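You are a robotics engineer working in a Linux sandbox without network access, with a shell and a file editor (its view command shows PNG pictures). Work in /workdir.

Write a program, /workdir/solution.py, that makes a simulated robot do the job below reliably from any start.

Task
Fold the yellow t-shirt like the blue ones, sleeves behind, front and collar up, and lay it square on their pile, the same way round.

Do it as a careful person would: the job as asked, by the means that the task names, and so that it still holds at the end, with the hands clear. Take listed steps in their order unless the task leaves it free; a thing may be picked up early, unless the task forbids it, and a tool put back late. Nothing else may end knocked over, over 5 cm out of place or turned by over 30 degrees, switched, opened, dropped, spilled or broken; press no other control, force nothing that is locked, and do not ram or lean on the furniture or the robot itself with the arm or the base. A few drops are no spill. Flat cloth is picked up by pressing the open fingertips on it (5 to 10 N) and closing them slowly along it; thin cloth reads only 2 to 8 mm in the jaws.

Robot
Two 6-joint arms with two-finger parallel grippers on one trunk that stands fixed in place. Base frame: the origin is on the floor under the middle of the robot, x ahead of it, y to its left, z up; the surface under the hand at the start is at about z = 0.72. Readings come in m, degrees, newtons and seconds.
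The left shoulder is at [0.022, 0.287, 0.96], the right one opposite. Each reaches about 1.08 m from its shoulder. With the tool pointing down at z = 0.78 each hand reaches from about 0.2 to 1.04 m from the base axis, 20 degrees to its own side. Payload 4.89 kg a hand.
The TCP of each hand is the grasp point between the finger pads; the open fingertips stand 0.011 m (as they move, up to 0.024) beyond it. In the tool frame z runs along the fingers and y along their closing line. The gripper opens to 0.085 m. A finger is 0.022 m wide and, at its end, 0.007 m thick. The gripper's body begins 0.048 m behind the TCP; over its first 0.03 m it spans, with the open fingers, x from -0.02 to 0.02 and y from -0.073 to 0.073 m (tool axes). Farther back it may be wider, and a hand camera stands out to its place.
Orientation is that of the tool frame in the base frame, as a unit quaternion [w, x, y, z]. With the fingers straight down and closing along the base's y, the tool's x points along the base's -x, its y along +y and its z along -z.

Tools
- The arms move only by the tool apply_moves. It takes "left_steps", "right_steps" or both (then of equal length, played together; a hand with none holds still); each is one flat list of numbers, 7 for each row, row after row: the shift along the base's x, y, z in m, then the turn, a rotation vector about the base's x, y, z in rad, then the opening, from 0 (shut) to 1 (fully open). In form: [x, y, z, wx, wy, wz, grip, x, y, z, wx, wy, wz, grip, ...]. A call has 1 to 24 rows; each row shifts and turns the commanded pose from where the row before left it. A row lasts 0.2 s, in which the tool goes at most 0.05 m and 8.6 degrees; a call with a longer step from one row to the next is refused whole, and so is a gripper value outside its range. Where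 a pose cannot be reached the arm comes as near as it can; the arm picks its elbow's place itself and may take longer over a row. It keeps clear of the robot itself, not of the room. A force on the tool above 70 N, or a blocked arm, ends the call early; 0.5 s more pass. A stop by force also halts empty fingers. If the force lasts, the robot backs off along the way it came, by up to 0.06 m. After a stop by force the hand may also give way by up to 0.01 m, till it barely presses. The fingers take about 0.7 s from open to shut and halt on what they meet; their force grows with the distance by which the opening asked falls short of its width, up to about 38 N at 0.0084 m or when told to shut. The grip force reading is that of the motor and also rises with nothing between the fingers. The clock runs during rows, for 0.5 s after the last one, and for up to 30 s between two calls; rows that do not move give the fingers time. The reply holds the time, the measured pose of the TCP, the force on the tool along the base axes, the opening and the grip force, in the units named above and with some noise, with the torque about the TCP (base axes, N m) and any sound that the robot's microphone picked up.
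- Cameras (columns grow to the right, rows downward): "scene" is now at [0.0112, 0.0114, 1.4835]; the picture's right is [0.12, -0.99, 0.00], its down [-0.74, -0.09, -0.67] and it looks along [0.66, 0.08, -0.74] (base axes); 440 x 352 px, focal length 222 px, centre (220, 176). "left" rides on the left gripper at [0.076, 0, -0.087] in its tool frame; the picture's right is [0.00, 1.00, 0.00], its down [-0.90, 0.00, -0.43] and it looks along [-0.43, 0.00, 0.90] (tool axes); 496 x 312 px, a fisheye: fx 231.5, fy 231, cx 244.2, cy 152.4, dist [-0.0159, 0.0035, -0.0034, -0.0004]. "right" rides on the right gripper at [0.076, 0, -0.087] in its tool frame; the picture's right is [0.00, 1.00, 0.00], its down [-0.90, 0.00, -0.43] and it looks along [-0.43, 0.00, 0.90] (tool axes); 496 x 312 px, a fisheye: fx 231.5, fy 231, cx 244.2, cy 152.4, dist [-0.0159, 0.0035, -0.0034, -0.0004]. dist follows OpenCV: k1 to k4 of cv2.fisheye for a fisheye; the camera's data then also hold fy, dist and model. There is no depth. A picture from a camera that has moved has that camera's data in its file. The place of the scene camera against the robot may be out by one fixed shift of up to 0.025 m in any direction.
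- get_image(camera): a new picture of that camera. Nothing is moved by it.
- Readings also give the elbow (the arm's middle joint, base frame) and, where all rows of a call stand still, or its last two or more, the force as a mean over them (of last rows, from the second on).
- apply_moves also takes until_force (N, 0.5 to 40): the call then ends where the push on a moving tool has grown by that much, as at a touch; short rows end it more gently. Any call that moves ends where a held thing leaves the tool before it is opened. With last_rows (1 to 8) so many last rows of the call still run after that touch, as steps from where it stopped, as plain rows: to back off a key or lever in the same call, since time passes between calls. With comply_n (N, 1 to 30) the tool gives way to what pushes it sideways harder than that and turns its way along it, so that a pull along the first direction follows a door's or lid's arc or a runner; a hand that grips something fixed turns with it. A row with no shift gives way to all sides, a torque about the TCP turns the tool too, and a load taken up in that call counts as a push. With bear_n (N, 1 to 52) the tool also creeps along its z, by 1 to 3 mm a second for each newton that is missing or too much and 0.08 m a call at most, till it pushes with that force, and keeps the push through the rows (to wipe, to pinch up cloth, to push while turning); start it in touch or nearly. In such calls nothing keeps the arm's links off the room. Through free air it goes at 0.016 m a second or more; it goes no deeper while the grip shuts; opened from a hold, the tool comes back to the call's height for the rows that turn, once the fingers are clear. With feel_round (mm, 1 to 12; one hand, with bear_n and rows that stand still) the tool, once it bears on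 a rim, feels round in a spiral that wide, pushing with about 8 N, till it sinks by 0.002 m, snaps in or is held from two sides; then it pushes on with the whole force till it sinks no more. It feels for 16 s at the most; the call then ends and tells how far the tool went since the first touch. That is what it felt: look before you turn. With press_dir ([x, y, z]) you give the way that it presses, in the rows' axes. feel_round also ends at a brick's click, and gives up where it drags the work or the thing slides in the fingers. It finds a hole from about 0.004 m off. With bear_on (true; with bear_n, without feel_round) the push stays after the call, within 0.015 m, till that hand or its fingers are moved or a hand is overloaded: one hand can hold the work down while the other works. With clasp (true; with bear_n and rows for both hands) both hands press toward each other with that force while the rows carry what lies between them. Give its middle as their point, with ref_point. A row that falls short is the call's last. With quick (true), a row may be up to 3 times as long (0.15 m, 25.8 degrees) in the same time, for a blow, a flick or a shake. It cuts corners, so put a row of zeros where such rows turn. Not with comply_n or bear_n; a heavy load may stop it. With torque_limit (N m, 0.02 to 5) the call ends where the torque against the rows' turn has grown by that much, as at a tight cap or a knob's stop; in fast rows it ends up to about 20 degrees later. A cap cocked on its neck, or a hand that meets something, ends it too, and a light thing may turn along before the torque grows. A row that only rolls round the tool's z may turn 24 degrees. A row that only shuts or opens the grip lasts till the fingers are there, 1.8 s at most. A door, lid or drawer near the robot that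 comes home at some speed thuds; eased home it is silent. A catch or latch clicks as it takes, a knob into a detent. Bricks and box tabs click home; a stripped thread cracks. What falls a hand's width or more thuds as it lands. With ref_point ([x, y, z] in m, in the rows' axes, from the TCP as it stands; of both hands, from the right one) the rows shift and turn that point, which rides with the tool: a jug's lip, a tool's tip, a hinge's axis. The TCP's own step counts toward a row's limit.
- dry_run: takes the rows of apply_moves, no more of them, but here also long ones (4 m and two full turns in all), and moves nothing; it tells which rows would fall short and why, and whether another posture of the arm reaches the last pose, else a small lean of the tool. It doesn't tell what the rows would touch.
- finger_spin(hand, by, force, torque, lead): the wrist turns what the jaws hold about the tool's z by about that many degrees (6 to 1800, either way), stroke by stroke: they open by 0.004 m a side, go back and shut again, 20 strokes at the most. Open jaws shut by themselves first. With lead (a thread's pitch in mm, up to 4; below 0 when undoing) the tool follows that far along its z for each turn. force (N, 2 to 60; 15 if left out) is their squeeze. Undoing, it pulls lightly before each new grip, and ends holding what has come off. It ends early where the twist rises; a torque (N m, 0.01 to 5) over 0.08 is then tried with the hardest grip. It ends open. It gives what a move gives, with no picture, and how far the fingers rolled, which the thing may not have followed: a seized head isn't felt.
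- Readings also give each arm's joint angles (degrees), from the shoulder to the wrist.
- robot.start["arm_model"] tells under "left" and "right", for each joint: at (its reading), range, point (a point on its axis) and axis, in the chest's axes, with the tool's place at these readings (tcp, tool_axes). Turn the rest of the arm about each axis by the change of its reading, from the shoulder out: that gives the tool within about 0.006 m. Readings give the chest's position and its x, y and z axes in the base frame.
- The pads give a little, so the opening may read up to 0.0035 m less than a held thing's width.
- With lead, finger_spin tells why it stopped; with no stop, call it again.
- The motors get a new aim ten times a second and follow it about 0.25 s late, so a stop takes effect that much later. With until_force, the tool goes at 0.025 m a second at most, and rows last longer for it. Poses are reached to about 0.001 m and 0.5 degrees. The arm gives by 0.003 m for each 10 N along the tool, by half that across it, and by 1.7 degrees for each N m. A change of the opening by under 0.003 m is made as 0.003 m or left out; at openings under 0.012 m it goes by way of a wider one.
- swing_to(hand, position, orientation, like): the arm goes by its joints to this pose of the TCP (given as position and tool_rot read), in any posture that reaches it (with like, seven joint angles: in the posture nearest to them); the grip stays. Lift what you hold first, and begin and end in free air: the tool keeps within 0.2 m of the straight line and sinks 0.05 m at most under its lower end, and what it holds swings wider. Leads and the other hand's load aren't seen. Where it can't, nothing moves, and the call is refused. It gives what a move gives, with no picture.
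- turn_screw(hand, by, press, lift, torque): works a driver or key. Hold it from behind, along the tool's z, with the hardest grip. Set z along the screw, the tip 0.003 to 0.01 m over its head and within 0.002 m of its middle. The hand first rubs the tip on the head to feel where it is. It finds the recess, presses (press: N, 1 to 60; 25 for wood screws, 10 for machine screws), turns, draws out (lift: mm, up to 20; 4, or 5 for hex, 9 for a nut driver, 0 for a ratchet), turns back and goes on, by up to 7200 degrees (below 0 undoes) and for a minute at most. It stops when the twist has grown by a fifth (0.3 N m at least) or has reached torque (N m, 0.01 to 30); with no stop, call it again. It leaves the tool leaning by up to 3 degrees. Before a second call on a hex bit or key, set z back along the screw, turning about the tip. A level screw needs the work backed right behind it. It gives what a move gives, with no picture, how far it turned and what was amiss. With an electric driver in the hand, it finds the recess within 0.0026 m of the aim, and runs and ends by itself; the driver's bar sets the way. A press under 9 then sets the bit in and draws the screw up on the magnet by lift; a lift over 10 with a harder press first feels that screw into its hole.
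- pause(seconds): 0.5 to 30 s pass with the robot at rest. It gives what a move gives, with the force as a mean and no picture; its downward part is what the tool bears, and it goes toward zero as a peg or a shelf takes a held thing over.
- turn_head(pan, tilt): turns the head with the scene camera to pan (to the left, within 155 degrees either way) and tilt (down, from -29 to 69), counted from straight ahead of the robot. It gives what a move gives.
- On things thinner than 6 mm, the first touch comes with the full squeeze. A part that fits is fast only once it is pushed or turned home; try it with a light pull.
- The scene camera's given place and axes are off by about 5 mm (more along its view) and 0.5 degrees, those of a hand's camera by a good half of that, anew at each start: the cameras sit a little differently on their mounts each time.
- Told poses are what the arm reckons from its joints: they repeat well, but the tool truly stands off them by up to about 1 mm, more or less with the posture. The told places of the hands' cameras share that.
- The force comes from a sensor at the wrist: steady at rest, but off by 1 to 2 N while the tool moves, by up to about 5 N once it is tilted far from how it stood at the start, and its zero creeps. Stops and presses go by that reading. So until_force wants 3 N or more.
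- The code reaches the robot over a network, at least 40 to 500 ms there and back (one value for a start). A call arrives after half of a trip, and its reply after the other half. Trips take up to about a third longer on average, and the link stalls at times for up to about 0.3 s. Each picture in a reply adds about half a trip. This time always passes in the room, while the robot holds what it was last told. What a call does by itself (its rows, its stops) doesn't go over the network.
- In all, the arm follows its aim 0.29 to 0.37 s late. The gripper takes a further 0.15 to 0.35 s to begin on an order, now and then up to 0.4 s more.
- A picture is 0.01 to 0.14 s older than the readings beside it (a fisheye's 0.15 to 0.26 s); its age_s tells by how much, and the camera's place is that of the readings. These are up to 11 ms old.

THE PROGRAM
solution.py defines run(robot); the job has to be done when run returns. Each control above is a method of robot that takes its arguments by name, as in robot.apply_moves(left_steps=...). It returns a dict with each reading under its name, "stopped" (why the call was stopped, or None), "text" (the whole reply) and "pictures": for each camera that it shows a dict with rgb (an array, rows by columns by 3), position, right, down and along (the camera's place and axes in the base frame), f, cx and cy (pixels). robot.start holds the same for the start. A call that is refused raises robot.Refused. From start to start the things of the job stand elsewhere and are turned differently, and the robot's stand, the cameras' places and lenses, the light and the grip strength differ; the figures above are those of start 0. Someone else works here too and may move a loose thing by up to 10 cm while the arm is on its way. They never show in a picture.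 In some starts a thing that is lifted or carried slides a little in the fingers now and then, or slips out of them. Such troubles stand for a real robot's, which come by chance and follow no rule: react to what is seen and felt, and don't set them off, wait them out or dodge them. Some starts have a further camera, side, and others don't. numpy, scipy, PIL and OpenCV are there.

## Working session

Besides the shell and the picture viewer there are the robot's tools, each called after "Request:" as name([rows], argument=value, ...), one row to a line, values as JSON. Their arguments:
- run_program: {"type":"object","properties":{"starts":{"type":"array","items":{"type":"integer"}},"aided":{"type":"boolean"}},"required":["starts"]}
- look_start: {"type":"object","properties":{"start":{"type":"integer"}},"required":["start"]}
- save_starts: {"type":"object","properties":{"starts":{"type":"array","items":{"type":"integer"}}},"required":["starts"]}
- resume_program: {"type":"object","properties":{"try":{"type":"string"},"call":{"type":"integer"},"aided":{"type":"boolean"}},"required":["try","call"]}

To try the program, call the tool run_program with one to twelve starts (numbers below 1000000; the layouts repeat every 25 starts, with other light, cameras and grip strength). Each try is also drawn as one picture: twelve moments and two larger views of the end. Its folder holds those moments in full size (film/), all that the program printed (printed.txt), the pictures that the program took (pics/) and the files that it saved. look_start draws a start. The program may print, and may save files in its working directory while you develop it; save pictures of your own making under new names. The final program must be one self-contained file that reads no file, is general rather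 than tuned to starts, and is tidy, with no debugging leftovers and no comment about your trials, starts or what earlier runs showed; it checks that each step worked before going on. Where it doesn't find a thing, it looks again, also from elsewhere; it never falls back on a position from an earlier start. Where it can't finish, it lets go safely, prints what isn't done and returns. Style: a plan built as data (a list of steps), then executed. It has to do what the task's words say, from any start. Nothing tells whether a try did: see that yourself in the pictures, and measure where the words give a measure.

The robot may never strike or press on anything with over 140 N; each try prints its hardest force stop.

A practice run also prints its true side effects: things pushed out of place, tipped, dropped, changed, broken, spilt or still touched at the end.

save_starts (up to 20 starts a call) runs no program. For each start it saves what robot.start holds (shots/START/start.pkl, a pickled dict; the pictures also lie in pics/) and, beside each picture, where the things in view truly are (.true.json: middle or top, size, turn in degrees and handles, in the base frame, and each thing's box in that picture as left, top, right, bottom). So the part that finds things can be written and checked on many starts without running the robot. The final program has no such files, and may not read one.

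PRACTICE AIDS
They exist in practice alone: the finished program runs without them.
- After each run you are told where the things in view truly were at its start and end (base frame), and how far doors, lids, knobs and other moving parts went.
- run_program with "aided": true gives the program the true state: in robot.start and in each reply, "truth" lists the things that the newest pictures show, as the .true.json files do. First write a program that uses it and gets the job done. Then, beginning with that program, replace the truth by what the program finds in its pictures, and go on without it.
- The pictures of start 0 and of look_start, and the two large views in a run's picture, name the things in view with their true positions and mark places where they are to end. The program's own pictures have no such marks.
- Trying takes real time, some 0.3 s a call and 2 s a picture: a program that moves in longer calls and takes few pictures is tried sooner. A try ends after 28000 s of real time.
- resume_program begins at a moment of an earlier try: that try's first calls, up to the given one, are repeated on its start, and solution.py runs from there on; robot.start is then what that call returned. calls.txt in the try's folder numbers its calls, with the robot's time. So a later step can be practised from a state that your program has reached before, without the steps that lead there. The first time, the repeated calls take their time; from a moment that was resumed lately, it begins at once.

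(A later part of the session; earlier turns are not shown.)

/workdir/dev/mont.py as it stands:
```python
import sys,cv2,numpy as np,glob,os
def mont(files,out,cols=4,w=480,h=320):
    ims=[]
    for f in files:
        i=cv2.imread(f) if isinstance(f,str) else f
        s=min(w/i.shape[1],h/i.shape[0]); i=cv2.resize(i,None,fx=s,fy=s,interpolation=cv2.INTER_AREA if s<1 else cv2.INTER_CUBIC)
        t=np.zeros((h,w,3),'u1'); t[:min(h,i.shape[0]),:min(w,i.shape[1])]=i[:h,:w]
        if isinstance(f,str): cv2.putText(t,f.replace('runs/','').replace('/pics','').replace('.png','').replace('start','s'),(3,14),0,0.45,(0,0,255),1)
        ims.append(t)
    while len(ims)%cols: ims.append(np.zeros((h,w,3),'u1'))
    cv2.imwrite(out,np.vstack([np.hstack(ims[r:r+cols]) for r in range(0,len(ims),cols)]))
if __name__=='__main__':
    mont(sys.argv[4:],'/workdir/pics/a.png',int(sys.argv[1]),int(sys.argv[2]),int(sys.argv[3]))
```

```bash
cd /workdir && cat src/b_room.py src/c_sheet.py src/d_skills.py
```

```text
# ---------------------------------------------------------------- finding the table

@dataclass
class Table:
    """A rectangle: `inward` points away from the robot; the limits are along it and along its left."""
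    inward: np.ndarray
    near: float
    far: float
    right: float
    left: float

    def margin(self, xy):
        """How far points lie inside the table's edge."""
        a, b = xy @ self.inward, xy @ left_of(self.inward)
        return np.minimum(np.minimum(a - self.near, self.far - a), np.minimum(b - self.right, self.left - b))


def extra_blue(rgb, valid):
    """Blueness over that of the grey surroundings, which takes out the camera's colour cast."""
    blue = blueness(rgb)
    return (blue - np.median(blue[valid])) * valid if valid.any() else np.zeros_like(blue)


def find_yellow(views):
    """Where the largest yellow thing lies, roughly; None if there is none."""
    grid = Grid(np.array([0.55, 0.0]), 1.1, 0.008)
    votes, seen = np.zeros((2, grid.size, grid.size))
    for view in views:
        rgb, valid = view.flattened(grid, 0.02)
        votes += valid & (yellowness(rgb) > 0.4)
        seen += valid
    blob = largest_blob(opened((votes >= 0.6 * np.maximum(seen, 1)) & (norm(grid.xy) < 1.25), 3))
    return grid.xy[blob].mean(0) if blob.sum() * grid.cell ** 2 > 0.004 else None


def find_table(views, inside):
    """The table's edges are the straight lines round a point on it that all views put in the same place."""
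    grid = Grid(inside, 1.2, 0.005)
    slopes = []
    for view in views:
        rgb, valid = view.flattened(grid, 0.0)
        things = opened((yellowness(rgb) > 0.4) | (extra_blue(rgb, valid & (norm(grid.xy - inside) < 0.4)) > 0.12), 3)
        things |= valid & (blueness(rgb) > np.median(blueness(rgb)[valid]) + 0.2) if valid.any() else False
        valid = ndimage.binary_erosion(valid, iterations=4) & ~ndimage.binary_dilation(things, iterations=8)
        shade = np.log(cv2.GaussianBlur(rgb, (0, 0), 1.2) + 10)
        shade = shade + 3 * (shade - shade.mean(-1, keepdims=True))
        gradient = np.stack([cv2.Sobel(shade, cv2.CV_32F, 1, 0), cv2.Sobel(shade, cv2.CV_32F, 0, 1)], -1)
        gradient = gradient @ grid.axes.astype(np.float32)
        gradient /= np.sqrt((gradient ** 2).sum((2, 3), keepdims=True)) + 0.25
        slopes.append((gradient[..., 0] * valid[..., None], gradient[..., 1] * valid[..., None], valid.astype(np.float32)))

    def evidence(normal, offsets, spread):
        xy = inside + offsets[:, None, None] * normal + spread[:, None] * left_of(normal)
        u, v = np.moveaxis(grid.pixel(xy).astype(np.float32), -1, 0)
        total, weight = np.zeros(len(offsets)), np.full(len(offsets), 0.3 * len(spread))
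        for layers in slopes:
            gx, gy, valid = (cv2.remap(layer, u, v, cv2.INTER_LINEAR) for layer in layers)
            count = valid.sum(1)
            total += np.sqrt(count * norm((gx * normal[0] + gy * normal[1]).sum(1)))
            weight += count
        return (total / weight) ** 2

    def first_line(normal, spread):
        offsets = np.arange(0.2, 1.1, 0.005)
        strength = evidence(normal, offsets, spread)
        peaks = (strength == ndimage.maximum_filter1d(strength, 7)) & (strength > max(0.1, 0.55 * strength.max()))
        return offsets[peaks.argmax()] if peaks.any() else None

    offsets, spread = np.arange(0.05, 0.45, 0.005), np.arange(-0.6, 0.6, 0.01)
    angles = bearing(inside) + np.radians(np.arange(-50, 50, 0.7))
    strength = np.array([evidence(-heading(angle), offsets, spread) for angle in angles])
    i, j = np.unravel_index(strength.argmax(), strength.shape)
    if strength[i, j] < 0.1:
        return None
    inward, near = heading(angles[i]), offsets[j]
    depth = np.arange(0.02 - near, 0.6 - near, 0.01)
    far = first_line(inward, spread)
    left, right = first_line(left_of(inward), -depth), first_line(-left_of(inward), depth)
    a, b = inside @ inward, inside @ left_of(inward)
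    return Table(inward, a - near, a + (far or 0.6 - near), b - (right or 0.55), b + (left or 0.55))


# ---------------------------------------------------------------- finding the pile

@dataclass
class Pile:
    """The top shirt of the pile; `ahead` points to its collar."""
    centre: np.ndarray
    ahead: np.ndarray
    width: float
    length: float
    height: float

    def distance(self, xy):
        """How far points lie outside the pile; negative inside."""
        d = xy - self.centre
        a, b = np.abs(d @ self.ahead) - self.length / 2, np.abs(d @ left_of(self.ahead)) - self.width / 2
        return np.hypot(np.maximum(a, 0), np.maximum(b, 0)) + np.minimum(np.maximum(a, b), 0)


def find_blue(views, table):
    """Where the largest blue thing on the table lies, roughly; None if there is none."""
    grid = Grid(np.array([0.55, 0.0]), 1.2, 0.008)
    on_table = table.margin(grid.xy) > 0.02
    votes, seen = np.zeros((2, grid.size, grid.size))
    for view in views:
        rgb, valid = view.flattened(grid, 0.03)
        votes += extra_blue(rgb, valid & on_table) > 0.17
        seen += valid
    blob = largest_blob(opened(votes >= 0.6 * np.maximum(seen, 1), 5))
    return grid.xy[blob].mean(0) if blob.sum() * grid.cell ** 2 > 0.008 else None


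# ---------------------------------------------------------------- the shirt as seen from above

class Sheet:
    """A map of the yellow shirt on the table, put together from several views."""

    def __init__(self, views, centre, table, height=0.004, half=0.45):
        self.views = views
        self.grid = grid = Grid(np.asarray(centre, float), half, 0.002)
        on_table = table.margin(grid.xy) > -0.03
        self.rgb, total = np.zeros((grid.size, grid.size, 3)), np.zeros((grid.size, grid.size))
        for view in views:
            rgb, valid = view.flattened(grid, height)
            bare = valid & (table.margin(grid.xy) > 0.02) & (yellowness(rgb) < 0.2)
            if bare.sum() > 500:
                fade = np.minimum(cv2.distanceTransform(valid.astype(np.uint8), cv2.DIST_L2, 3) / 6, 1)
                weight = fade ** 2 * (view.sharpness(grid.xy) / 400) ** 12
                self.rgb += weight[..., None] * rgb * 150 / np.median(rgb[bare], 0)
                total += weight
        self.known = total > 0
        self.rgb /= np.maximum(total, 1e-30)[..., None]
        yellow = cv2.GaussianBlur(yellowness(self.rgb), (0, 0), 0.8)
        self.mask = ndimage.binary_fill_holes(largest_blob(opened((yellow > 0.36) & on_table, 3)))
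        self.points = grid.xy[self.mask]
        self.area = len(self.points) * grid.cell ** 2
        if self.area < 0.004:
            raise Setback("the yellow shirt is not in sight")
        self.centre = self.points.mean(0)
        contour = max(cv2.findContours(self.mask.astype(np.uint8), cv2.RETR_EXTERNAL, cv2.CHAIN_APPROX_NONE)[0], key=len)
        self.outline = grid.place(contour[:, 0].astype(float))
        self.hidden = (grid.sample(ndimage.binary_dilation(~self.known, iterations=3), self.outline) > 0).mean()

    def inward(self, tip):
        """The direction from a point of the outline into the cloth."""
        return unit(self.points[norm(self.points - tip) < 0.04].mean(0) - tip)

    def farthest(self, origin):
        return self.outline[norm(self.outline - origin).argmax()]


# ---------------------------------------------------------------- handling cloth

FREE_STEP = 0.085
UPRIGHT = np.zeros(2)


@dataclass
class Grip:
    """A pinch at `xy`, with the fingers closing along `across`, on cloth up to `thickness` high."""
    xy: np.ndarray
    across: np.ndarray
    width: float = 0.045
    thickness: float = 0.012


@dataclass
class Lay:
    """The hands come down while they travel `run` along `way`; their middle ends at `end`."""
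    end: np.ndarray
    way: np.ndarray
    run: float
    offsets: dict
    cost: float

    def spot(self, hand, before_end=0.0):
        return self.end - before_end * self.way + self.offsets[hand] * left_of(self.way)


class Cell:
    """The robot at its table: looking, pinching and laying down."""

    def __init__(self, robot):
        self.robot, self.arms = robot, Arms(robot)
        self.table = self.pile = self.sheet = None

    # ---- looking

    def shoot(self, *cameras):
        views = []
        for camera in cameras:
            reply = self.robot.get_image(camera=camera)
            views.append(View(reply["pictures"][camera], camera, self.arms.reading))
        return views

    def viewpoint(self, hand, target, height, aside=0.0):
        """A pose with the target in the free part of the hand's picture, `aside` to the hand's own side of it."""
        way = outward(hand, target)
        for lean in np.radians([0, -8, 5, -16, 10, 15, 20, 25, 30, 35, 40, 45]):
            pose = Pose(np.zeros(3), yaw_in_range(hand, target, bearing(way)), lean * way, FULL_OPEN)
            eye = target - height * np.tan(lean + 0.22) * way + SIDE[hand] * aside * left_of(way)
            pose.position = at(eye, height) - pose.rotation().apply([0.076, 0, -0.087])
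            if SHORTEST + 0.05 < stretch(hand, pose.position, finger_axis(pose.tilt)) < LONGEST:
                return pose
        return None

    def parked(self, hand, work):
        """A pose out of the way of the other hand, which works at `work`."""
        way = bearing(outward(hand, work)) + SIDE[hand] * 0.6
        way = SIDE[hand] * max(SIDE[hand] * way, -0.1)
        return dict(position=at(BASE[hand][:2] + 0.5 * heading(way), 0.36), yaw=way, tilt=UPRIGHT, opening=FULL_OPEN)

    def look(self, target, hands=HANDS, height=0.46, first=()):
        """Views of a place on the table from these hands, after the waypoints `first`."""
        for aside in np.arange(0.1 if len(hands) > 1 else 0.0, 0.45, 0.03):
            poses = {hand: self.viewpoint(hand, target, height, aside) for hand in hands}
            able = [hand for hand in hands if poses[hand]]
            poses = {hand: pose or Pose(**self.parked(hand, target)) for hand, pose in poses.items()}
            if arm_gap({**self.arms.pose, **poses}) > 0.05:
                break
        self.arms.move(*first, {hand: vars(pose) for hand, pose in poses.items()}, step=FREE_STEP, settle=2)
        return self.shoot(*able)

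    def room(self, xy):
        """The distance to the table's edge or the pile."""
        return np.minimum(self.table.margin(xy), self.pile.distance(xy) - 0.025)

    def best_hand(self, *spots):
        """The hand that works at these spots with most ease."""
        def strain(hand):
            return max(lean_needed(hand, xy, 0.025) + abs(norm(xy - BASE[hand][:2]) - 0.62) for xy in spots)
        return min(HANDS, key=strain)

    # ---- pinching and letting go

    def pinch_pose(self, hand, grip):
        """The pose with the open fingertips just over the cloth."""
        pose = Pose(at(grip.xy, 0.025), 0.0, UPRIGHT, grip.width)
        pose = within_reach(hand, pose)
        lean = norm(pose.tilt)
        if lean > 0.62:
            raise Setback(f"the cloth is out of the {hand} hand's reach")
        yaw = bearing(pose.tilt) if lean > 0.06 else bearing(grip.across) + np.pi / 2
        pose.yaw = yaw_in_range(hand, grip.xy, yaw, np.pi)
        pose.position = (at(grip.xy, grip.thickness + 0.002 + 0.011 * np.sin(lean))
                         - tip_standoff(grip.width) * finger_axis(pose.tilt))
        return pose

    def pinch(self, grips, park=False):
        poses = {hand: self.pinch_pose(hand, grip) for hand, grip in grips.items()}
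        above = {hand: vars(replace(pose, position=pose.position + [0, 0, 0.06])) for hand, pose in poses.items()}
        if park:
            above.update({OTHER[hand]: self.parked(OTHER[hand], grip.xy) for hand, grip in grips.items()})
        self.arms.move(above, {"rows": 1}, {**{hand: vars(pose) for hand, pose in poses.items()}, "step": 0.032},
                       step=FREE_STEP)
        self.squeeze(grips)
        for hand in grips:
            if not self.arms.holds(hand):
                raise Setback(f"the {hand} hand caught no cloth")

    def squeeze(self, grips):
        """Press the open fingertips on the cloth and close them along it."""
        self.arms.press({hand: [grip.width, grip.width * 0.5, 0.0] for hand, grip in grips.items()}, 6.0)

    def let_go(self, hands, width=0.04):
        """Waypoints that open these hands and draw them up."""
        pose = self.arms.pose
        return [{hand: dict(opening=width) for hand in hands},
                {**{hand: dict(position=pose[hand].position + [0, 0, 0.07]) for hand in hands}, "step": 0.036}]

    def check_hold(self, hands):
        for hand in hands:
            if not self.arms.holds(hand):
                raise Setback(f"the cloth slipped out of the {hand} hand")

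    # ---- laying down what hangs from the hands

    def plan_lay(self, offsets, hang, halves, picker=None, wish=None):
        """Where to lay cloth that hangs `hang` long; it spreads halves[0] to each side at the hands, halves[1] below.

        `offsets` places the holding hands to the left of their way; `picker` has to reach the lower end."""
        grid = Grid(np.array([0.6, 0.0]), 0.9, 0.025)
        ends = grid.xy[self.table.margin(grid.xy) > 0.03][:, None]
        ways = heading(np.radians(np.arange(0, 360, 7.5)))
        side = left_of(ways)
        here = np.mean([self.arms.position(hand)[:2] for hand in offsets], 0)
        lays = []
        for share in (1.1, 1.0, 0.9, 0.8, 0.7):
            run = share * hang
            tail = ends - min(run, hang) * ways
            cost = 6 * (1.1 - share) + 0.3 * norm(tail - here) + (wish(ends, ways) if wish else 0)
            for along in np.linspace(0, 1, 4):
                half = halves[0] + min(1.0, 1.5 * along) * (halves[1] - halves[0])
                for sign in (-1, 0, 1):
                    room = self.room(ends + along * (tail - ends) + sign * half * side)
                    cost += 12 * np.maximum(0.03 - room, 0) + 0.5 * np.maximum(0.08 - room, 0)
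            for hand, offset in offsets.items():
                high = lean_needed(hand, ends - run * ways + offset * side, hang + 0.06)
                low = lean_needed(hand, ends + offset * side, 0.03)
                cost += 0.4 * high + 1.5 * low + 30 * (np.maximum(high - 0.95, 0) + np.maximum(low - 0.6, 0))
            if picker:
                lean = lean_needed(picker, tail, 0.025)
                cost += 2 * lean + 30 * np.maximum(lean - 0.3, 0)
            for index in np.argsort(cost, None)[:400]:
                i, j = np.unravel_index(index, cost.shape)
                lays.append(Lay(ends[i, 0], ways[j], run, offsets, cost[i, j]))
        for lay in sorted(lays, key=lambda lay: lay.cost):
            if self.arms_stay_apart(lay, hang, picker):
                return lay
        raise Setback("there is no room to lay the shirt down")

    def arms_stay_apart(self, lay, hang, picker):
        def pose(xy, height):
            return Pose(at(xy, height), 0.0, UPRIGHT, 0.0)
        moments = [{hand: pose(lay.spot(hand, back), height) for hand in lay.offsets}
                   for back, height in ((0.0, 0.03), (lay.run, hang + 0.06))]
        if picker:
            moments[0].setdefault(picker, pose(lay.end - hang * lay.way, 0.03))
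        return all(arm_gap(poses) > 0.03 for poses in moments if len(poses) == 2)

    def held_at(self, lay, back, height):
        """The waypoint with the holding hands `back` before the lay's end, closing along its way."""
        point = {}
        for hand in lay.offsets:
            xy = lay.spot(hand, back)
            middle = yaw_in_range(hand, lay.spot(hand, lay.run / 2), bearing(lay.way) + np.pi / 2, np.pi)
            point[hand] = dict(position=at(xy, height), yaw=middle, tilt=UPRIGHT)
        return point

    def hoist(self, lay, hang, aside=None):
        """Lift the held cloth clear of the table and carry it to where the lay begins."""
        height = hang + 0.06
        goal = self.held_at(lay, lay.run, height)
        middle = np.mean([self.arms.position(hand)[:2] for hand in lay.offsets], 0)
        shift = (self.sheet.centre - middle) * 0.7
        up = {}
        for hand in lay.offsets:
            xy = self.arms.position(hand)[:2] + shift
            while lean_needed(hand, xy, 0.8 * height) > 0.8:
                xy = xy + 0.05 * (goal[hand]["position"][:2] - xy)
            up[hand] = dict(position=at(xy, 0.8 * height))
        self.arms.move({**up, **(aside or {})}, goal)
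        self.check_hold(lay.offsets)

    def lay_down(self, lay, hang):
        steep = self.held_at(lay, lay.run, min(lay.run, hang + 0.02))
        low = self.held_at(lay, max(lay.run - hang - 0.02, 0.0) + 0.02, 0.055)
        self.arms.move(steep, low, {**self.held_at(lay, 0.0, 0.036), "step": 0.025})
        self.check_hold(lay.offsets)
```

```bash
cd /workdir && cat dev/hooks.py dev/exp1.py dev/expbase.py dev/mk.sh dev/after.sh
```

```text
# ======== development hooks
import pickle, time, traceback
np.set_printoptions(precision=3, suppress=True, linewidth=200)
def log(*a):
    with open('log.txt','a') as f: print(*a,file=f)
class Spy:
    def __init__(s,robot):
        s._r=robot; s.start=robot.start; s.Refused=robot.Refused; s.truth={}; s.n=0; s.t=robot.start.get('t',0); s.keep(robot.start); s.t0=time.time()
    def keep(s,rep):
        for t in rep.get('truth') or []:
            s.truth[t['name'] if 'size' not in t else 'pile%.2f'%t['centre'][2]]=t
    def __getattr__(s,name):
        f=getattr(s._r,name)
        def call(**kw):
            rep=f(**kw); s.n+=1; s.keep(rep); s.t=rep.get('t',s.t)
            who='/'.join(x.name for x in traceback.extract_stack()[-6:-1] if x.name not in('play','move','run','call','<module>','press','wrapped'))[-44:]
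            if name=='get_image': log(s.n,'pic',kw['camera'])
            else: log(s.n,f"{s.t:.1f}",who,*[f"{h[0]}{np.array(rep[h+'_position'])} F{np.array(rep[h+'_force'])} o{rep[h+'_opening']*1000:.1f}" for h in HANDS if h+'_steps' in kw],(rep.get('stopped') or '')[:90],*[l[:170] for l in rep['text'].split('\n') if not l.startswith(('t:','left_','right_','chest','head','stopped')) and 'joints allow' not in l])
            return rep
        return call
    def shirt(s): return s.truth.get('yellow t-shirt')
SAVED=[0]
def save(cell,tag,views,**extra):
    SAVED[0]+=1; r=cell.robot
    log('SAVE',SAVED[0],tag,{k:v for k,v in (r.shirt() or {}).items() if k in('own_corners','lies_open','neck','top_z')})
    pickle.dump(dict(tag=tag,views=[(v.picture,v.camera,np.packbits(v.clear)) for v in views],truth=dict(r.truth),table=cell.table and vars(cell.table),pile=cell.pile and vars(cell.pile),reading={k:v for k,v in cell.arms.reading.items() if k not in('pictures','text')},n=r.n,**extra),open(f'v{SAVED[0]:02d}_{tag}.pkl','wb'))
def survey(cell):
    st=cell.robot.start
    views=[View(st['pictures'][c],c,st) for c in ('scene','left','right')]
    heap=find_yellow(views)
    more=cell.look(heap,height=0.52)
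    views+=more; heap=find_yellow(views)
    cell.table=find_table(views,heap); save(cell,'survey',views,centre=heap)
    p=find_blue(views,cell.table)
    if p is None: log('NO PILE'); p=heap-0.35*left_of(cell.table.inward)
    pass; cell.pile=Pile(p,cell.table.inward,0.24,0.26,0.04)
    log(cell.table,cell.pile)
    cell.sheet=Sheet(more,heap,cell.table,0.02)
def tipgrip(sheet,tip,depth=0.02,th=0.02):
    u=sheet.inward(tip); return Grip(tip+depth*u,u,thickness=th)
def see(cell,tag,target,hands=HANDS,first=(),height=0.46):
    v=cell.look(target,hands,height,first); save(cell,tag,v,centre=target); cell.sheet=Sheet(v,target,cell.table); return cell.sheet
def stretch_out(cell,lay):
    a=cell.arms; u=unit(a.position('left')-a.position('right')); u[2]=0
    a.move({'left':dict(position=a.position('left')+0.05*u),'right':dict(position=a.position('right')-0.05*u)},step=0.005,until_force=3.5)
    w=norm(a.position('left')-a.position('right')); log('taut at',w); return w
def shake(cell):
    a=cell.arms; p={h:a.pose[h].position for h in HANDS}
    a.move(*[{h:dict(position=p[h]+[0,0,dz]) for h in HANDS} for dz in (0.1,0,0.1,0,0)],step=0.13)
def spread(cell,w,hang,half,do_shake,taut=True):
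    lay=cell.plan_lay({'left':-w/2,'right':w/2},hang,(w/2+0.01,half)); log(lay)
    cell.hoist(lay,hang)
    if taut:
        w=stretch_out(cell,lay)-0.01; lay.offsets={'left':-w/2,'right':w/2}
    if do_shake: shake(cell)
    save(cell,'hang',cell.shoot('scene'))
    cell.lay_down(lay,hang)
    return see(cell,'spread',lay.end-hang/2*lay.way,first=cell.let_go(HANDS))
STYLE=[0]
def squeeze(self,grips):
    a=self.arms
    for h in grips:
        p=a.pose[h]; z=TABLE_Z-0.004+tip_standoff(p.opening)*np.cos(norm(p.tilt))
        a.move({h:dict(position=np.array([*p.position[:2],z]))},step=0.02,until_force=4.5)
    st=STYLE[0]; t=self.robot.t
    if st==0: a.press({h:[g.width,0.0] for h,g in grips.items()},6.0)
    elif st==3: a.press({h:[g.width,g.width*.7,g.width*.4,0.0] for h,g in grips.items()},6.0)
    else:
        way=[];n=5
        for i in range(1,n+1):
            pt={}
            for h,g in grips.items():
                p=a.pose[h]; w=g.width*(1-i/n) if i<n-1 else g.width*0.3 if i==n-1 else 0
                ey=p.rotation().apply([0,1,0]); ey*=np.sign(ey[:2]@g.across); ex=p.rotation().apply([1,0,0])
                sh=ey*(g.width-w)/2*0.8 if st==2 else ex*0.0025*(i%2)
                pt[h]=dict(position=p.position+sh+[0,0,tip_standoff(w)-tip_standoff(g.width)-0.001],opening=w)
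            way.append(pt)
        a.move(*way)
        if any(a.reading[h+'_opening']>0.012 for h in grips): a.reading=self.robot.pause(seconds=0.5)
    log('PINCH style',st,'dt',round(self.robot.t-t,1),[(a.reading[h+'_opening'],round(a.position(h)[2],4)) for h in grips])
Cell.squeeze=squeeze
_pinch=Cell.pinch
def pinch(self,grips,park=False):
    try: _pinch(self,grips,park)
    except Setback as e:
        if 'caught' not in str(e): raise
        bad={h:g for h,g in grips.items() if not self.arms.holds(h)}
        self.arms.move({h:dict(position=self.arms.position(h)+[0,0,0.04]) for h in bad},{h:dict(opening=0.05) for h in bad})
        old=STYLE[0]; STYLE[0]=3
        _pinch(self,{h:replace(g,xy=g.xy+0.012*g.across,width=0.055) for h,g in bad.items()}); STYLE[0]=old
Cell.pinch=pinch
def run(robot):
    robot=Spy(robot); cell=Cell(robot); a=cell.arms
    var=int(robot.start['pictures']['scene']['f']*10)%4; STYLE[0]=int(robot.start['pictures']['scene']['f']*10)//4%3; log('variant',var,STYLE)
    try:
        survey(cell); sh=cell.sheet
        robot.turn_head(pan=float(np.degrees(bearing(cell.table.inward))*0.6),tilt=42)
        tip=sh.farthest(sh.centre)
        if var%2: tip=sh.farthest(tip)
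        main=cell.best_hand(tip); cell.pinch({main:tipgrip(sh,tip,0.035,0.04)},park=True)
        main2='left' if cell.table.inward[1]>-0.3 else 'right'
        lay=cell.plan_lay({main:0},0.42,(0.05,0.14),picker=main2); log(lay)
        cell.hoist(lay,0.42); cell.lay_down(lay,0.42); held=a.position(main)[:2]
        sh=see(cell,'trail1',lay.end-0.18*lay.way,first=cell.let_go([main]))
        main=main2; cell.pinch({main:tipgrip(sh,sh.farthest(held))},park=True)
        oth=OTHER[main]
        lay=cell.plan_lay({main:0},0.47,(0.05,0.14),picker=oth); log(lay)
        cell.hoist(lay,0.47); cell.lay_down(lay,0.47); held=a.position(main)[:2]
        sh=see(cell,'trail2',lay.end-0.36*lay.way,[oth],height=0.40)
        tip=sh.farthest(held); g=tipgrip(sh,tip); cell.pinch({oth:g})
        sh=spread(cell,norm(g.xy-held)-0.02,0.31,0.2,var>=2)
        oc=np.array(robot.shirt()['own_corners'])
        def exposed(p): return norm(sh.outline-p[:2]).min()<0.015 and p[2]<0.74
        pair=(0,1) if exposed(oc[0]) and exposed(oc[1]) else (2,3) if exposed(oc[2]) and exposed(oc[3]) else None
        log('pair',pair)
        if pair:
            tips=[sh.outline[norm(sh.outline-oc[k,:2]).argmin()] for k in pair]; tips.sort(key=lambda p:-(p@left_of(cell.table.inward)))
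            cell.pinch({h:tipgrip(sh,t) for h,t in zip(HANDS,tips)})
            sh=spread(cell,*((0.21,0.39,0.22) if pair==(0,1) else (0.36,0.33,0.16)),var>=2)
    except Exception:
        log(traceback.format_exc()); print(traceback.format_exc().splitlines()[-1])
    print('wall',round(time.time()-robot.t0))
def see(cell,tag,target,hands=HANDS,first=(),height=0.47):
    v=cell.look(target,hands,height,first); save(cell,tag,v,centre=target); cell.sheet=Sheet(v,target,cell.table); return cell.sheet
def scoop(cell,G,th=0.015,push=0.002,base=0.0):
    """G: hand -> dict(edge,across,bite,beta,clear,side(tilt vec),yaw)"""
    a=cell.arms; S={}
    for h,g in G.items():
        w0=g['bite']+g.get('clear',0.012); inner=g['edge']+g['bite']*g['across']; b=np.radians(g.get('beta',0))
        tilt=b*g['across']+g.get('side',UPRIGHT); yaw=g.get('yaw',yaw_in_range(h,g['edge'],bearing(g['across'])+np.pi/2,np.pi))
        def tcp(w,z,inner=inner,g=g,b=b,tilt=tilt): return at(inner-w/2*g['across'],base+z+w/2*np.sin(b)+0.011*np.sin(norm(g.get('side',UPRIGHT))))-tip_standoff(w)*finger_axis(tilt)
        S[h]=dict(w0=w0,inner=inner,tilt=tilt,yaw=yaw,tcp=tcp)
    a.move({h:dict(position=s['tcp'](s['w0'],th+0.06),yaw=s['yaw'],tilt=s['tilt'],opening=s['w0']) for h,s in S.items()},{'rows':1},{**{h:dict(position=s['tcp'](s['w0'],th)) for h,s in S.items()},'step':0.032},step=FREE_STEP)
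    for h,s in S.items():
        a.move({h:dict(position=s['tcp'](s['w0'],-0.005))},step=0.02,until_force=4.5)
        s['z']=a.position(h)[2]-s['tcp'](s['w0'],0)[2]; log('touch at',round(s['z'],4))
    a.move(*[{h:dict(position=s['tcp'](f*s['w0'],s['z']-push),opening=f*s['w0']) for h,s in S.items()} for f in (.8,.6,.4,.3,0)])
    if any(a.reading[h+'_opening']>0.016 for h in S): a.reading=cell.robot.pause(seconds=0.5)
    log('PINCH',[(a.reading[h+'_opening'],a.reading[h+'_force']) for h in S])
    return {h:s['inner'] for h,s in S.items()}
def carry(cell,M,peak,end,flat=1.0,lean=0.0):
    a=cell.arms; pts=[]; t0={h:a.pose[h].tilt for h in M}
    n=max(5,int(max(norm(p1-p0) for p0,p1 in M.values())/0.03))
    for i in range(1,n+1):
        s=i/n; f=0.25*(1-np.cos(np.pi*s))+0.5*s; pt={}
        for h,(p0,p1) in M.items():
            u=unit(p1-p0); tilt=t0[h]-s*(t0[h]@u+np.radians(lean))*u
            pt[h]=dict(position=at(p0+f*(p1-p0),max(peak,0.02)*abs(np.sin(np.pi*s))**flat+end*s+0.005*(1-s))-0.024*finger_axis(tilt),tilt=tilt)
        pts.append(pt)
    a.move(*pts); log('carried',[a.reading[h+'_opening'] for h in M])
    return release(cell,{h:unit(p1-p0) for h,(p0,p1) in M.items()})
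def release(cell,U):
    p={h:cell.arms.pose[h].position for h in U}
    return [{h:dict(opening=0.03) for h in U},{h:dict(position=p[h]+[*(0.035*u),0.004]) for h,u in U.items()},{h:dict(position=p[h]+[*(0.045*u),0.05]) for h,u in U.items()}]
def run(robot):
    robot=Spy(robot); cell=Cell(robot)
    cell.table=Table(np.array([0.706,-0.708]),0.480,1.225,-0.80,0.598); cell.pile=Pile(np.array([.148,-.877]),heading(np.radians(-59)),.189,.229,.042)
    try: body(cell,cell.arms,robot)
    except Exception:
        log(traceback.format_exc()); print(traceback.format_exc().splitlines()[-1])
    print('wall',round(time.time()-robot.t0))
def plan_tow(cell,h,g0,t0,g1,t1,Lh=0.21):
    A,B,D0,D1=(v.reshape(-1,1) for v in np.meshgrid(*[np.array([.04,.1,.17,.25,.35,.47,.6])]*2,np.radians(np.linspace(-55,55,7)),np.radians(np.linspace(-60,60,13))))
    s=np.linspace(0,1,36)[:,None]; c0=g0+A[...,None]*heading(t0+D0); c1=g1-B[...,None]*heading(t1+D1)
    g=(1-s)**3*g0+3*s*(1-s)**2*c0+3*s*s*(1-s)*c1+s**3*g1
    d=np.diff(g,axis=1); ds=norm(d); way=bearing(d); th=np.full((len(g),len(s)),t0)
    for i in range(len(s)-1): th[:,i+1]=th[:,i]+np.sin(way[:,i]-th[:,i])*ds[:,i]/Lh
    steer=np.abs(wrap(way-th[:,:-1])); r=norm(g-BASE[h][:2])
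    cost=ds.sum(1)*0.3+(steer**4*ds).sum(1)*4+40*wrap(th[:,-1]-t1)**2+20*np.maximum(r.max(1)-0.9,0)+20*np.maximum(0.4-r.min(1),0)+10*np.maximum(0.12-cell.table.margin(g-0.12*heading(th)).min(1),0)
    k=cost.argmin(); L=np.r_[0,np.cumsum(ds[k])]; u=np.linspace(0,L[-1],int(L[-1]/0.03)+2)
    log('[plan',cost[k],np.degrees(steer[k].max()),np.degrees(wrap(th[k,-1]-t1)))
    return np.stack([np.interp(u,L,g[k,:,i]) for i in (0,1)],-1),np.interp(u,L,th[k]),L[-1]
def tow(cell,h,g0,t0,g1,t1,Lh=0.21,high=0.025,lean=0.3):
    a=cell.arms; pl=cell.pile
    g,th,tot=plan_tow(cell,h,g0,t0,g1,t1,Lh)
    log('[tow',tot,g[::4].round(2).tolist(),np.degrees(th[::4]).round())
    z=0.022+(pl.height+high-0.022)*np.maximum.accumulate(np.clip((0.12-pl.distance(g))/0.08,0,1)); z[-1]=pl.height+0.012
    y0=a.pose[h].yaw
    a.move(*[{h:dict(position=at(g[i],z[i])-0.024*finger_axis(-lean*min(1,i/4)*heading(th[i])),yaw=y0+th[i]-th[0],tilt=-lean*min(1,i/4)*heading(th[i]))} for i in range(1,len(g))])
    log('carried',a.reading[h+'_opening'])
#!/bin/bash
cd /workdir; cat src/[a-y]_*.py dev/hooks.py "$@" > solution.py; python3 -m py_compile solution.py
cd /workdir; r=$(ls -d runs/* | tail -1); date; echo $r; grep -v '^  ' $r/log.txt | grep -e PINCH -e carried -e '^hem' -e '^fold' -e '^\[' -e Setback -e 'short by' -e Error| sed 's/np.float64//g' | cut -c1-330; tail -1 $r/calls.txt
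```

```bash
cd /workdir && for f in exp3 exp5 exp8; do echo "## $f"; cat dev/$f.py; done; cat dev/lib.py dev/sheets.py dev/mock.py; ls runs; nproc; free -g
```

```text
## exp3
def body(cell,a,robot):
    N=np.array([0.828,-0.247]); ah=unit(N-np.array([0.469,-0.415])); o=N+0.012*ah+0.004*-left_of(ah); lf=left_of(ah)
    P=lambda x,y:o+x*lf-y*ah
    h='right'; mid=P(0,0.25)
    a.move({'left':cell.parked('left',mid)},step=FREE_STEP)
    sh=see(cell,'flat',mid,[h])
    def side(sh,sg,y):
        d=sh.outline-o; m=abs(-d@ah-y)<0.004; return (sg*(d[m]@lf)).max()
    def top(sh,x):
        d=sh.outline-o; m=abs(d@lf-x)<0.004; return min(0.04,(-d[m]@ah).min())
    for sg in (-1,1):
        x=side(sh,sg,0.145)
        p=scoop(cell,{h:dict(edge=P(sg*x,0.14),across=-sg*lf,bite=0.026,beta=4)})[h]; xi=sg*(p-o)@lf; yi=-(p-o)@ah
        sh=see(cell,'sleeve',mid,[h],carry(cell,{h:(p,P(sg*(2*0.087-xi+0.006),yi+0.008))},0.55*(xi-0.09),0.012,lean=22))
        xh=side(sh,sg,0.385); log('hem',xh,[round(side(sh,sg,y),3) for y in (0.05,0.1,0.15,0.2,0.3)])
        if xh<0.098: continue
        p=scoop(cell,{h:dict(edge=P(sg*xh,0.385),across=-sg*lf,bite=0.02,beta=2)})[h]; xi=xh-0.02
        sh=see(cell,'side',mid,[h],carry(cell,{h:(p,P(sg*(2*0.085-xi+0.006),0.385))},0.5*(xi-0.085),0.010,lean=22))
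        log([round(side(sh,sg,y),3) for y in (0.05,0.1,0.15,0.2,0.3,0.385)])
    G={}
    for hand,sg in (('left',1),('right',-1)):
        G[hand]=dict(edge=P(sg*0.072,top(sh,sg*0.072)),across=-ah,bite=0.035,beta=3,side=-sg*lf*0.22,yaw=yaw_in_range(hand,o,bearing(-lf)))
    a.move({'right':dict(position=at(P(-0.15,0.05),0.2),yaw=G['right']['yaw'],tilt=G['right']['side'])},step=FREE_STEP)
    p=scoop(cell,G,th=0.025)
    M={k:(v,v-2*(0.222+(v-o)@ah)*ah+0.015*ah) for k,v in p.items()}
    first=carry(cell,M,0.06,0.015,flat=0.5,lean=22)
    see(cell,'packet',P(0,0.33),[h],first+[{'left':cell.parked('left',mid)}],height=0.36)
## exp5
def body(cell,a,robot):
    N=np.array([0.828,-0.247]); ah=unit(N-np.array([0.469,-0.415])); o=N+0.012*ah+0.004*-left_of(ah); lf=left_of(ah); o=o-0.004*lf
    P=lambda x,y:o+x*lf-y*ah
    h='right'; mid=P(0,0.25)
    def pair(x,y,bite,beta,th):
        G={hand:dict(edge=P(sg*x,y),across=ah,bite=bite,beta=beta,side=-sg*lf*0.24,yaw=yaw_in_range(hand,o,bearing(-lf))) for hand,sg in SIDE.items()}
        a.move({'right':dict(position=at(P(-0.15,y),0.2),yaw=G['right']['yaw'],tilt=G['right']['side'])},step=FREE_STEP)
        return scoop(cell,G,th=th)
    p=pair(0.066,0.432,0.035,4,0.025)
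    M={k:(v,v-2*(0.222+(v-o)@ah)*ah-0.015*ah) for k,v in p.items()}
    first=carry(cell,M,0.14,0.025,lean=22)
    sh=see(cell,'half',P(0,0.13),[h],first+[{'left':cell.parked('left',mid)}],height=0.36)
    d=sh.outline-o; yf=(-d@ah)[abs(d@lf)<0.01].max(); log('fold',yf)
    p=pair(0.072,yf-0.004,0.035,6,0.035)
    T={k:-sg*lf*0.2 for k,sg in SIDE.items()}
    def both(y,z,lean=0,x=0.074):
        return {k:dict(position=at(P(sg*x,y),z)-0.024*finger_axis(T[k]-lean*ah),tilt=T[k]-lean*ah) for k,sg in SIDE.items()}
    a.move(both(yf-0.07,0.1),both(yf-0.15,0.2),both(yf-0.15,0.24),both(0.3,0.24),step=0.035,settle=3)
    save(cell,'hang',cell.shoot('scene','left','right'),centre=mid)
    a.move(both(0.29,0.2),both(0.15,0.1,0.2),both(0.07,0.025,0.4),step=0.03); log('carried',a.reading['left_opening'],a.reading['right_opening'])
    see(cell,'packet',P(0,0.18),[h],release(cell,{k:ah for k in HANDS})+[{'left':cell.parked('left',mid)}],height=0.36)
## exp8
def body(cell,a,robot):
    N=np.array([0.828,-0.247]); ah=unit(N-np.array([0.469,-0.415])); o=N+0.012*ah+0.004*-left_of(ah); lf=left_of(ah)
    P=lambda x,y:o+x*lf-y*ah
    h='right'; pl=cell.pile
    if MODE=='mid':
        e=P(-0.012,0.04); d=ah; bite=0.045; d1=-left_of(pl.ahead); g1=pl.centre+(0.12-0.035)*d1; Lh=0.16
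    else:
        e=P(-0.11,0.052); d=unit(e-P(-0.012,0.17)); bite=0.045; d1=unit(-0.229*pl.ahead-0.189*left_of(pl.ahead)); g1=pl.centre+(0.148-0.04)*d1; Lh=0.21
    g0=scoop(cell,{h:dict(edge=e,across=-d,bite=bite,beta=7,yaw=yaw_in_range(h,e,bearing(d)+np.pi/2))},th=0.03)[h]
    g,th,tot=plan_tow(cell,h,g0,bearing(d),g1,bearing(d1),Lh)
    s=np.linspace(tot,0,len(g)); up=np.maximum.accumulate(np.clip((0.16-pl.distance(g))/0.13,0,1))
    z=0.022+(pl.height+np.minimum(H0,0.012+1.7*s)-0.022)*up
    y0=a.pose[h].yaw; lean=0.2
    W=[{h:dict(position=at(g[i],z[i])-0.024*finger_axis(-lean*min(1,i/4)*heading(th[i])),yaw=y0+th[i]-th[0],tilt=-lean*min(1,i/4)*heading(th[i]))} for i in range(1,len(g))]
    a.move(*W[:-11])
    for part in (W[-11:-7],W[-7:-3],W[-3:]):
        a.move(*part); cell.shoot('scene'); log('[blue',a.position(h),[(v['centre'][:2],v['yaw']) for k,v in robot.truth.items() if 'pile' in k])
    see(cell,'placed',pl.centre,[h],release(cell,{h:d1}),height=0.40)
import glob,pickle,sys,os
exec(''.join(open(f).read() for f in sorted(glob.glob('/workdir/src/[a-y]_*.py'))))
sys.path.insert(0,'/workdir/dev')
from mont import mont
np.set_printoptions(precision=3, suppress=True, linewidth=200)
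def load(f):
    d=pickle.load(open(f,'rb')); vs=[]
    for p,c,cl in d['views']:
        v=View.__new__(View); v.picture,v.camera=p,c; H,W=p['rgb'].shape[:2]; v.clear=np.unpackbits(cl)[:H*W].reshape(H,W); vs.append(v)
    d['views']=vs; d['table']=d['table'] and Table(**d['table']); d['shirt']=d['truth'].get('yellow t-shirt')
    return d
def bgr(rgb): return np.ascontiguousarray(np.clip(rgb,0,255).astype('u1')[...,::-1])
def label(im,t,y=14): cv2.putText(im,t,(3,y),0,0.5,(0,0,255),1); return im
def short(f): return f.replace('runs/','').replace('start','s').replace('.pkl','').replace('/workdir/','')
exec(open('/workdir/dev/lib.py').read())
cols,w=int(sys.argv[1]),int(sys.argv[2]); ims=[]
for f in sys.argv[3:]:
    d=load(f)
    try:
        sh=Sheet(d['views'],d['centre'],d['table']); sh=Sheet(d['views'],sh.centre,d['table'],half=0.3)
    except Exception as e: print(f,e); continue
    im=bgr(sh.rgb)
    if d['shirt']:
        for k,p in zip('12abN',d['shirt']['own_corners']+[d['shirt']['neck']]):
            q=sh.grid.pixel(np.array(p[:2])).astype(int); cv2.circle(im,tuple(q),2,(255,0,0),-1); cv2.putText(im,k,tuple(q+3),0,0.4,(255,0,0),1)
    im=cv2.resize(im,(w,w),interpolation=cv2.INTER_CUBIC)
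    ims.append(label(im,short(f)+' %.0f %s'%(sh.area*1e4,d['shirt'] and d['shirt'].get('lies_open'))))
mont(ims,'/workdir/pics/a.png',cols,w,w)
import sys,pickle,time,os,json
src=open('/workdir/solution.py').read(); exec(src)
LAY={7:(45,.433,.557,(.85,.165)),10:(45,.48,.752,(.89,.12)),12:(45,.48,.75,(.756,.297)),9:(-45,.48,.59,(.12,-.87)),11:(0,.583,.742,(.875,-.227)),21:(0,.58,.453,(.8,-.66)),3:(0,.58,.656,(.87,-.35)),2:(0,.383,.542,(.6,-.465)),0:(0,.48,.644,(.777,-.357))}
TEE=np.array([(-.135,0),(.135,0),(.135,.23),(.18,.21),(.215,.29),(.14,.35),(.05,.37),(0,.355),(-.05,.37),(-.14,.35),(-.215,.29),(-.18,.21),(-.135,.23)])
class Mock:
    class Refused(Exception): pass
    def __init__(s,n):
        s.start=pickle.load(open(f'/workdir/shots/{n}/start.pkl','rb')); a,near,left,p=LAY[n]
        s.table=Table(heading(np.radians(a)),near,near+.75,left-1.4,left); s.pile=Pile(np.array(p),s.table.inward,.175,.215,.04)
        s.r={k:v for k,v in s.start.items() if k!='pictures'}; s.r['text']=''
        c=np.array(json.load(open(f'/workdir/shots/{n}/pics/000_scene.true.json'))['things'][0]['centre'][:2])
        s.poly=c+(TEE-[0,.18])*0.5; s.trace={h:[] for h in HANDS}; s.g=Grid(np.array([.6,0]),1.5,0.003)
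    def R(s,h): w,x,y,z=s.r[h+'_tool_rot']; return Rotation.from_quat([x,y,z,w])
    def rep(s):
        oc=[[*s.poly[k],.722] for k in (0,1,10,4)]
        return dict(s.r,truth=[dict(name='yellow t-shirt',own_corners=oc,neck=[*s.poly[7],.722],lies_open=1)])
    def apply_moves(s,left_steps=None,right_steps=None,quick=False,until_force=None,bear_n=None,**kw):
        s.r['stopped']=None; steps={h:np.array(v).reshape(-1,7) for h,v in (('left',left_steps),('right',right_steps)) if v}
        assert len({len(v) for v in steps.values()})==1 and len(next(iter(steps.values())))<=24
        for i in range(len(next(iter(steps.values())))):
            for h,rows in steps.items():
                r=rows[i]; assert norm(r[:3])<=(.15 if quick else .05) and np.degrees(norm(r[3:6]))<=(25.8 if quick else 8.6) and 0<=r[6]<=1
                p=np.array(s.r[h+'_position'])+r[:3]; R=Rotation.from_rotvec(r[3:6])*s.R(h); x,y,z,w=R.as_quat()
                L=stretch(h,p,R.apply([0,0,1]))
                if not 0.17<L<0.817: print('  REACH',h,p,L)
                if p[2]<0.735: print('  LOW',h,p)
                rel=wrap(bearing(-R.apply([1,0,0])[:2])-bearing(outward(h,p))-SIDE[h]*0.2)
                if abs(rel)>2.9: print('  J6',h,rel)
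                was=s.r[h+'_opening']<0.01
                s.r[h+'_position']=list(p); s.r[h+'_tool_rot']=[w,x,y,z]; s.r[h+'_opening']=max(r[6]*.085,.003)
                if r[6]==0: s.trace[h].append(p)
            ps={h:Pose(np.array(s.r[h+'_position']),0,unit(s.R(h).apply([0,0,1])[:2])*np.arccos(min(1,-s.R(h).apply([0,0,1])[2])),0) for h in HANDS}
            if arm_gap(ps)<0.0: print('  GAP',round(arm_gap(ps),3),ps['left'].position,ps['right'].position)
            s.r['t']+=0.2
        hs=[h for h in HANDS if s.r[h+'_opening']<0.01 and len(s.trace[h])>8 and s.r[h+'_position'][2]<0.77]
        if hs:
            e=np.mean([s.trace[h][-1] for h in hs],0)[:2]; w=unit(np.mean([s.trace[h][-7] for h in hs],0)[:2]-e)
            if norm(w)>.5: s.poly=e+TEE[:,1:]*w+TEE[:,:1]*left_of(w)*(1 if len(hs)==2 else .4)
        s.r['t']+=0.7; return s.rep()
    def turn_head(s,**kw): return s.rep()
    def pause(s,seconds): return s.rep()
    def get_image(s,camera):
        p=dict(s.start['pictures'][camera])
        if camera in HANDS:
            R=s.R(camera); p.update(position=np.array(s.r[camera+'_position'])+R.apply([.076,0,-.087]),right=R.apply([0,1,0]),down=R.apply([-.9036,0,-.4283]),along=R.apply([-.4283,0,.9036]))
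        g=s.g; tex=np.zeros((g.size,g.size,3),'u1'); tex[:]=(170,160,140); tex[s.table.margin(g.xy)>0]=(150,150,152); tex[s.pile.distance(g.xy)<0]=(120,160,200)
        cv2.fillPoly(tex,[g.pixel(s.poly).astype(int)],(215,185,50))
        H,W=p['rgb'].shape[:2]; d=rays(p,*np.meshgrid(np.arange(W)*1.,np.arange(H)*1.)); t=(0.722-p['position'][2])/np.minimum(d[...,2],-1e-3)
        px=g.pixel(p['position'][:2]+d[...,:2]*t[...,None]).astype('f4'); p['rgb']=cv2.remap(tex,px[...,0],px[...,1],cv2.INTER_LINEAR,borderValue=(170,160,140))
        return dict(s.rep(),pictures={camera:p})
os.makedirs('/tmp/mock',exist_ok=True); os.chdir('/tmp/mock')
for n in map(int,sys.argv[1:]):
    if os.path.exists('log.txt'): os.remove('log.txt')
    m=Mock(n); print('== start',n); run(m); print('t',round(m.r['t']))
002_start1
004_start0
005_start0
005_start1
005_start11
005_start8
006_start1
007_start0
008_start0
008_start1
008_start10
008_start11
008_start12
008_start13
008_start2
008_start21
008_start24
008_start3
008_start7
008_start9
009_start0
009_start1
009_start10
009_start11
009_start12
009_start13
009_start2
009_start21
009_start24
009_start3
009_start7
009_start9
010_start9
011_start9
012_start9
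013_start9
014_start9
015_start9
016_start9
017_start9
018_start9
019_start9
020_start9
2
               total        used        free      shared  buff/cache   available
Mem:               3           0           3           0           0           3
Swap:              0           0           0
```

```bash
cd /workdir && python3 dev/sheets.py 5 380 runs/009_start*/v*_spread.pkl; ls runs/009_start*/v*_spread.pkl
```

```text
runs/009_start0/v05_spread.pkl
runs/009_start0/v07_spread.pkl
runs/009_start1/v05_spread.pkl
runs/009_start1/v07_spread.pkl
runs/009_start11/v05_spread.pkl
runs/009_start11/v07_spread.pkl
runs/009_start13/v05_spread.pkl
runs/009_start13/v07_spread.pkl
runs/009_start2/v05_spread.pkl
runs/009_start21/v05_spread.pkl
runs/009_start21/v07_spread.pkl
runs/009_start24/v05_spread.pkl
runs/009_start24/v07_spread.pkl
runs/009_start3/v05_spread.pkl
runs/009_start9/v05_spread.pkl
runs/009_start9/v07_spread.pkl
```

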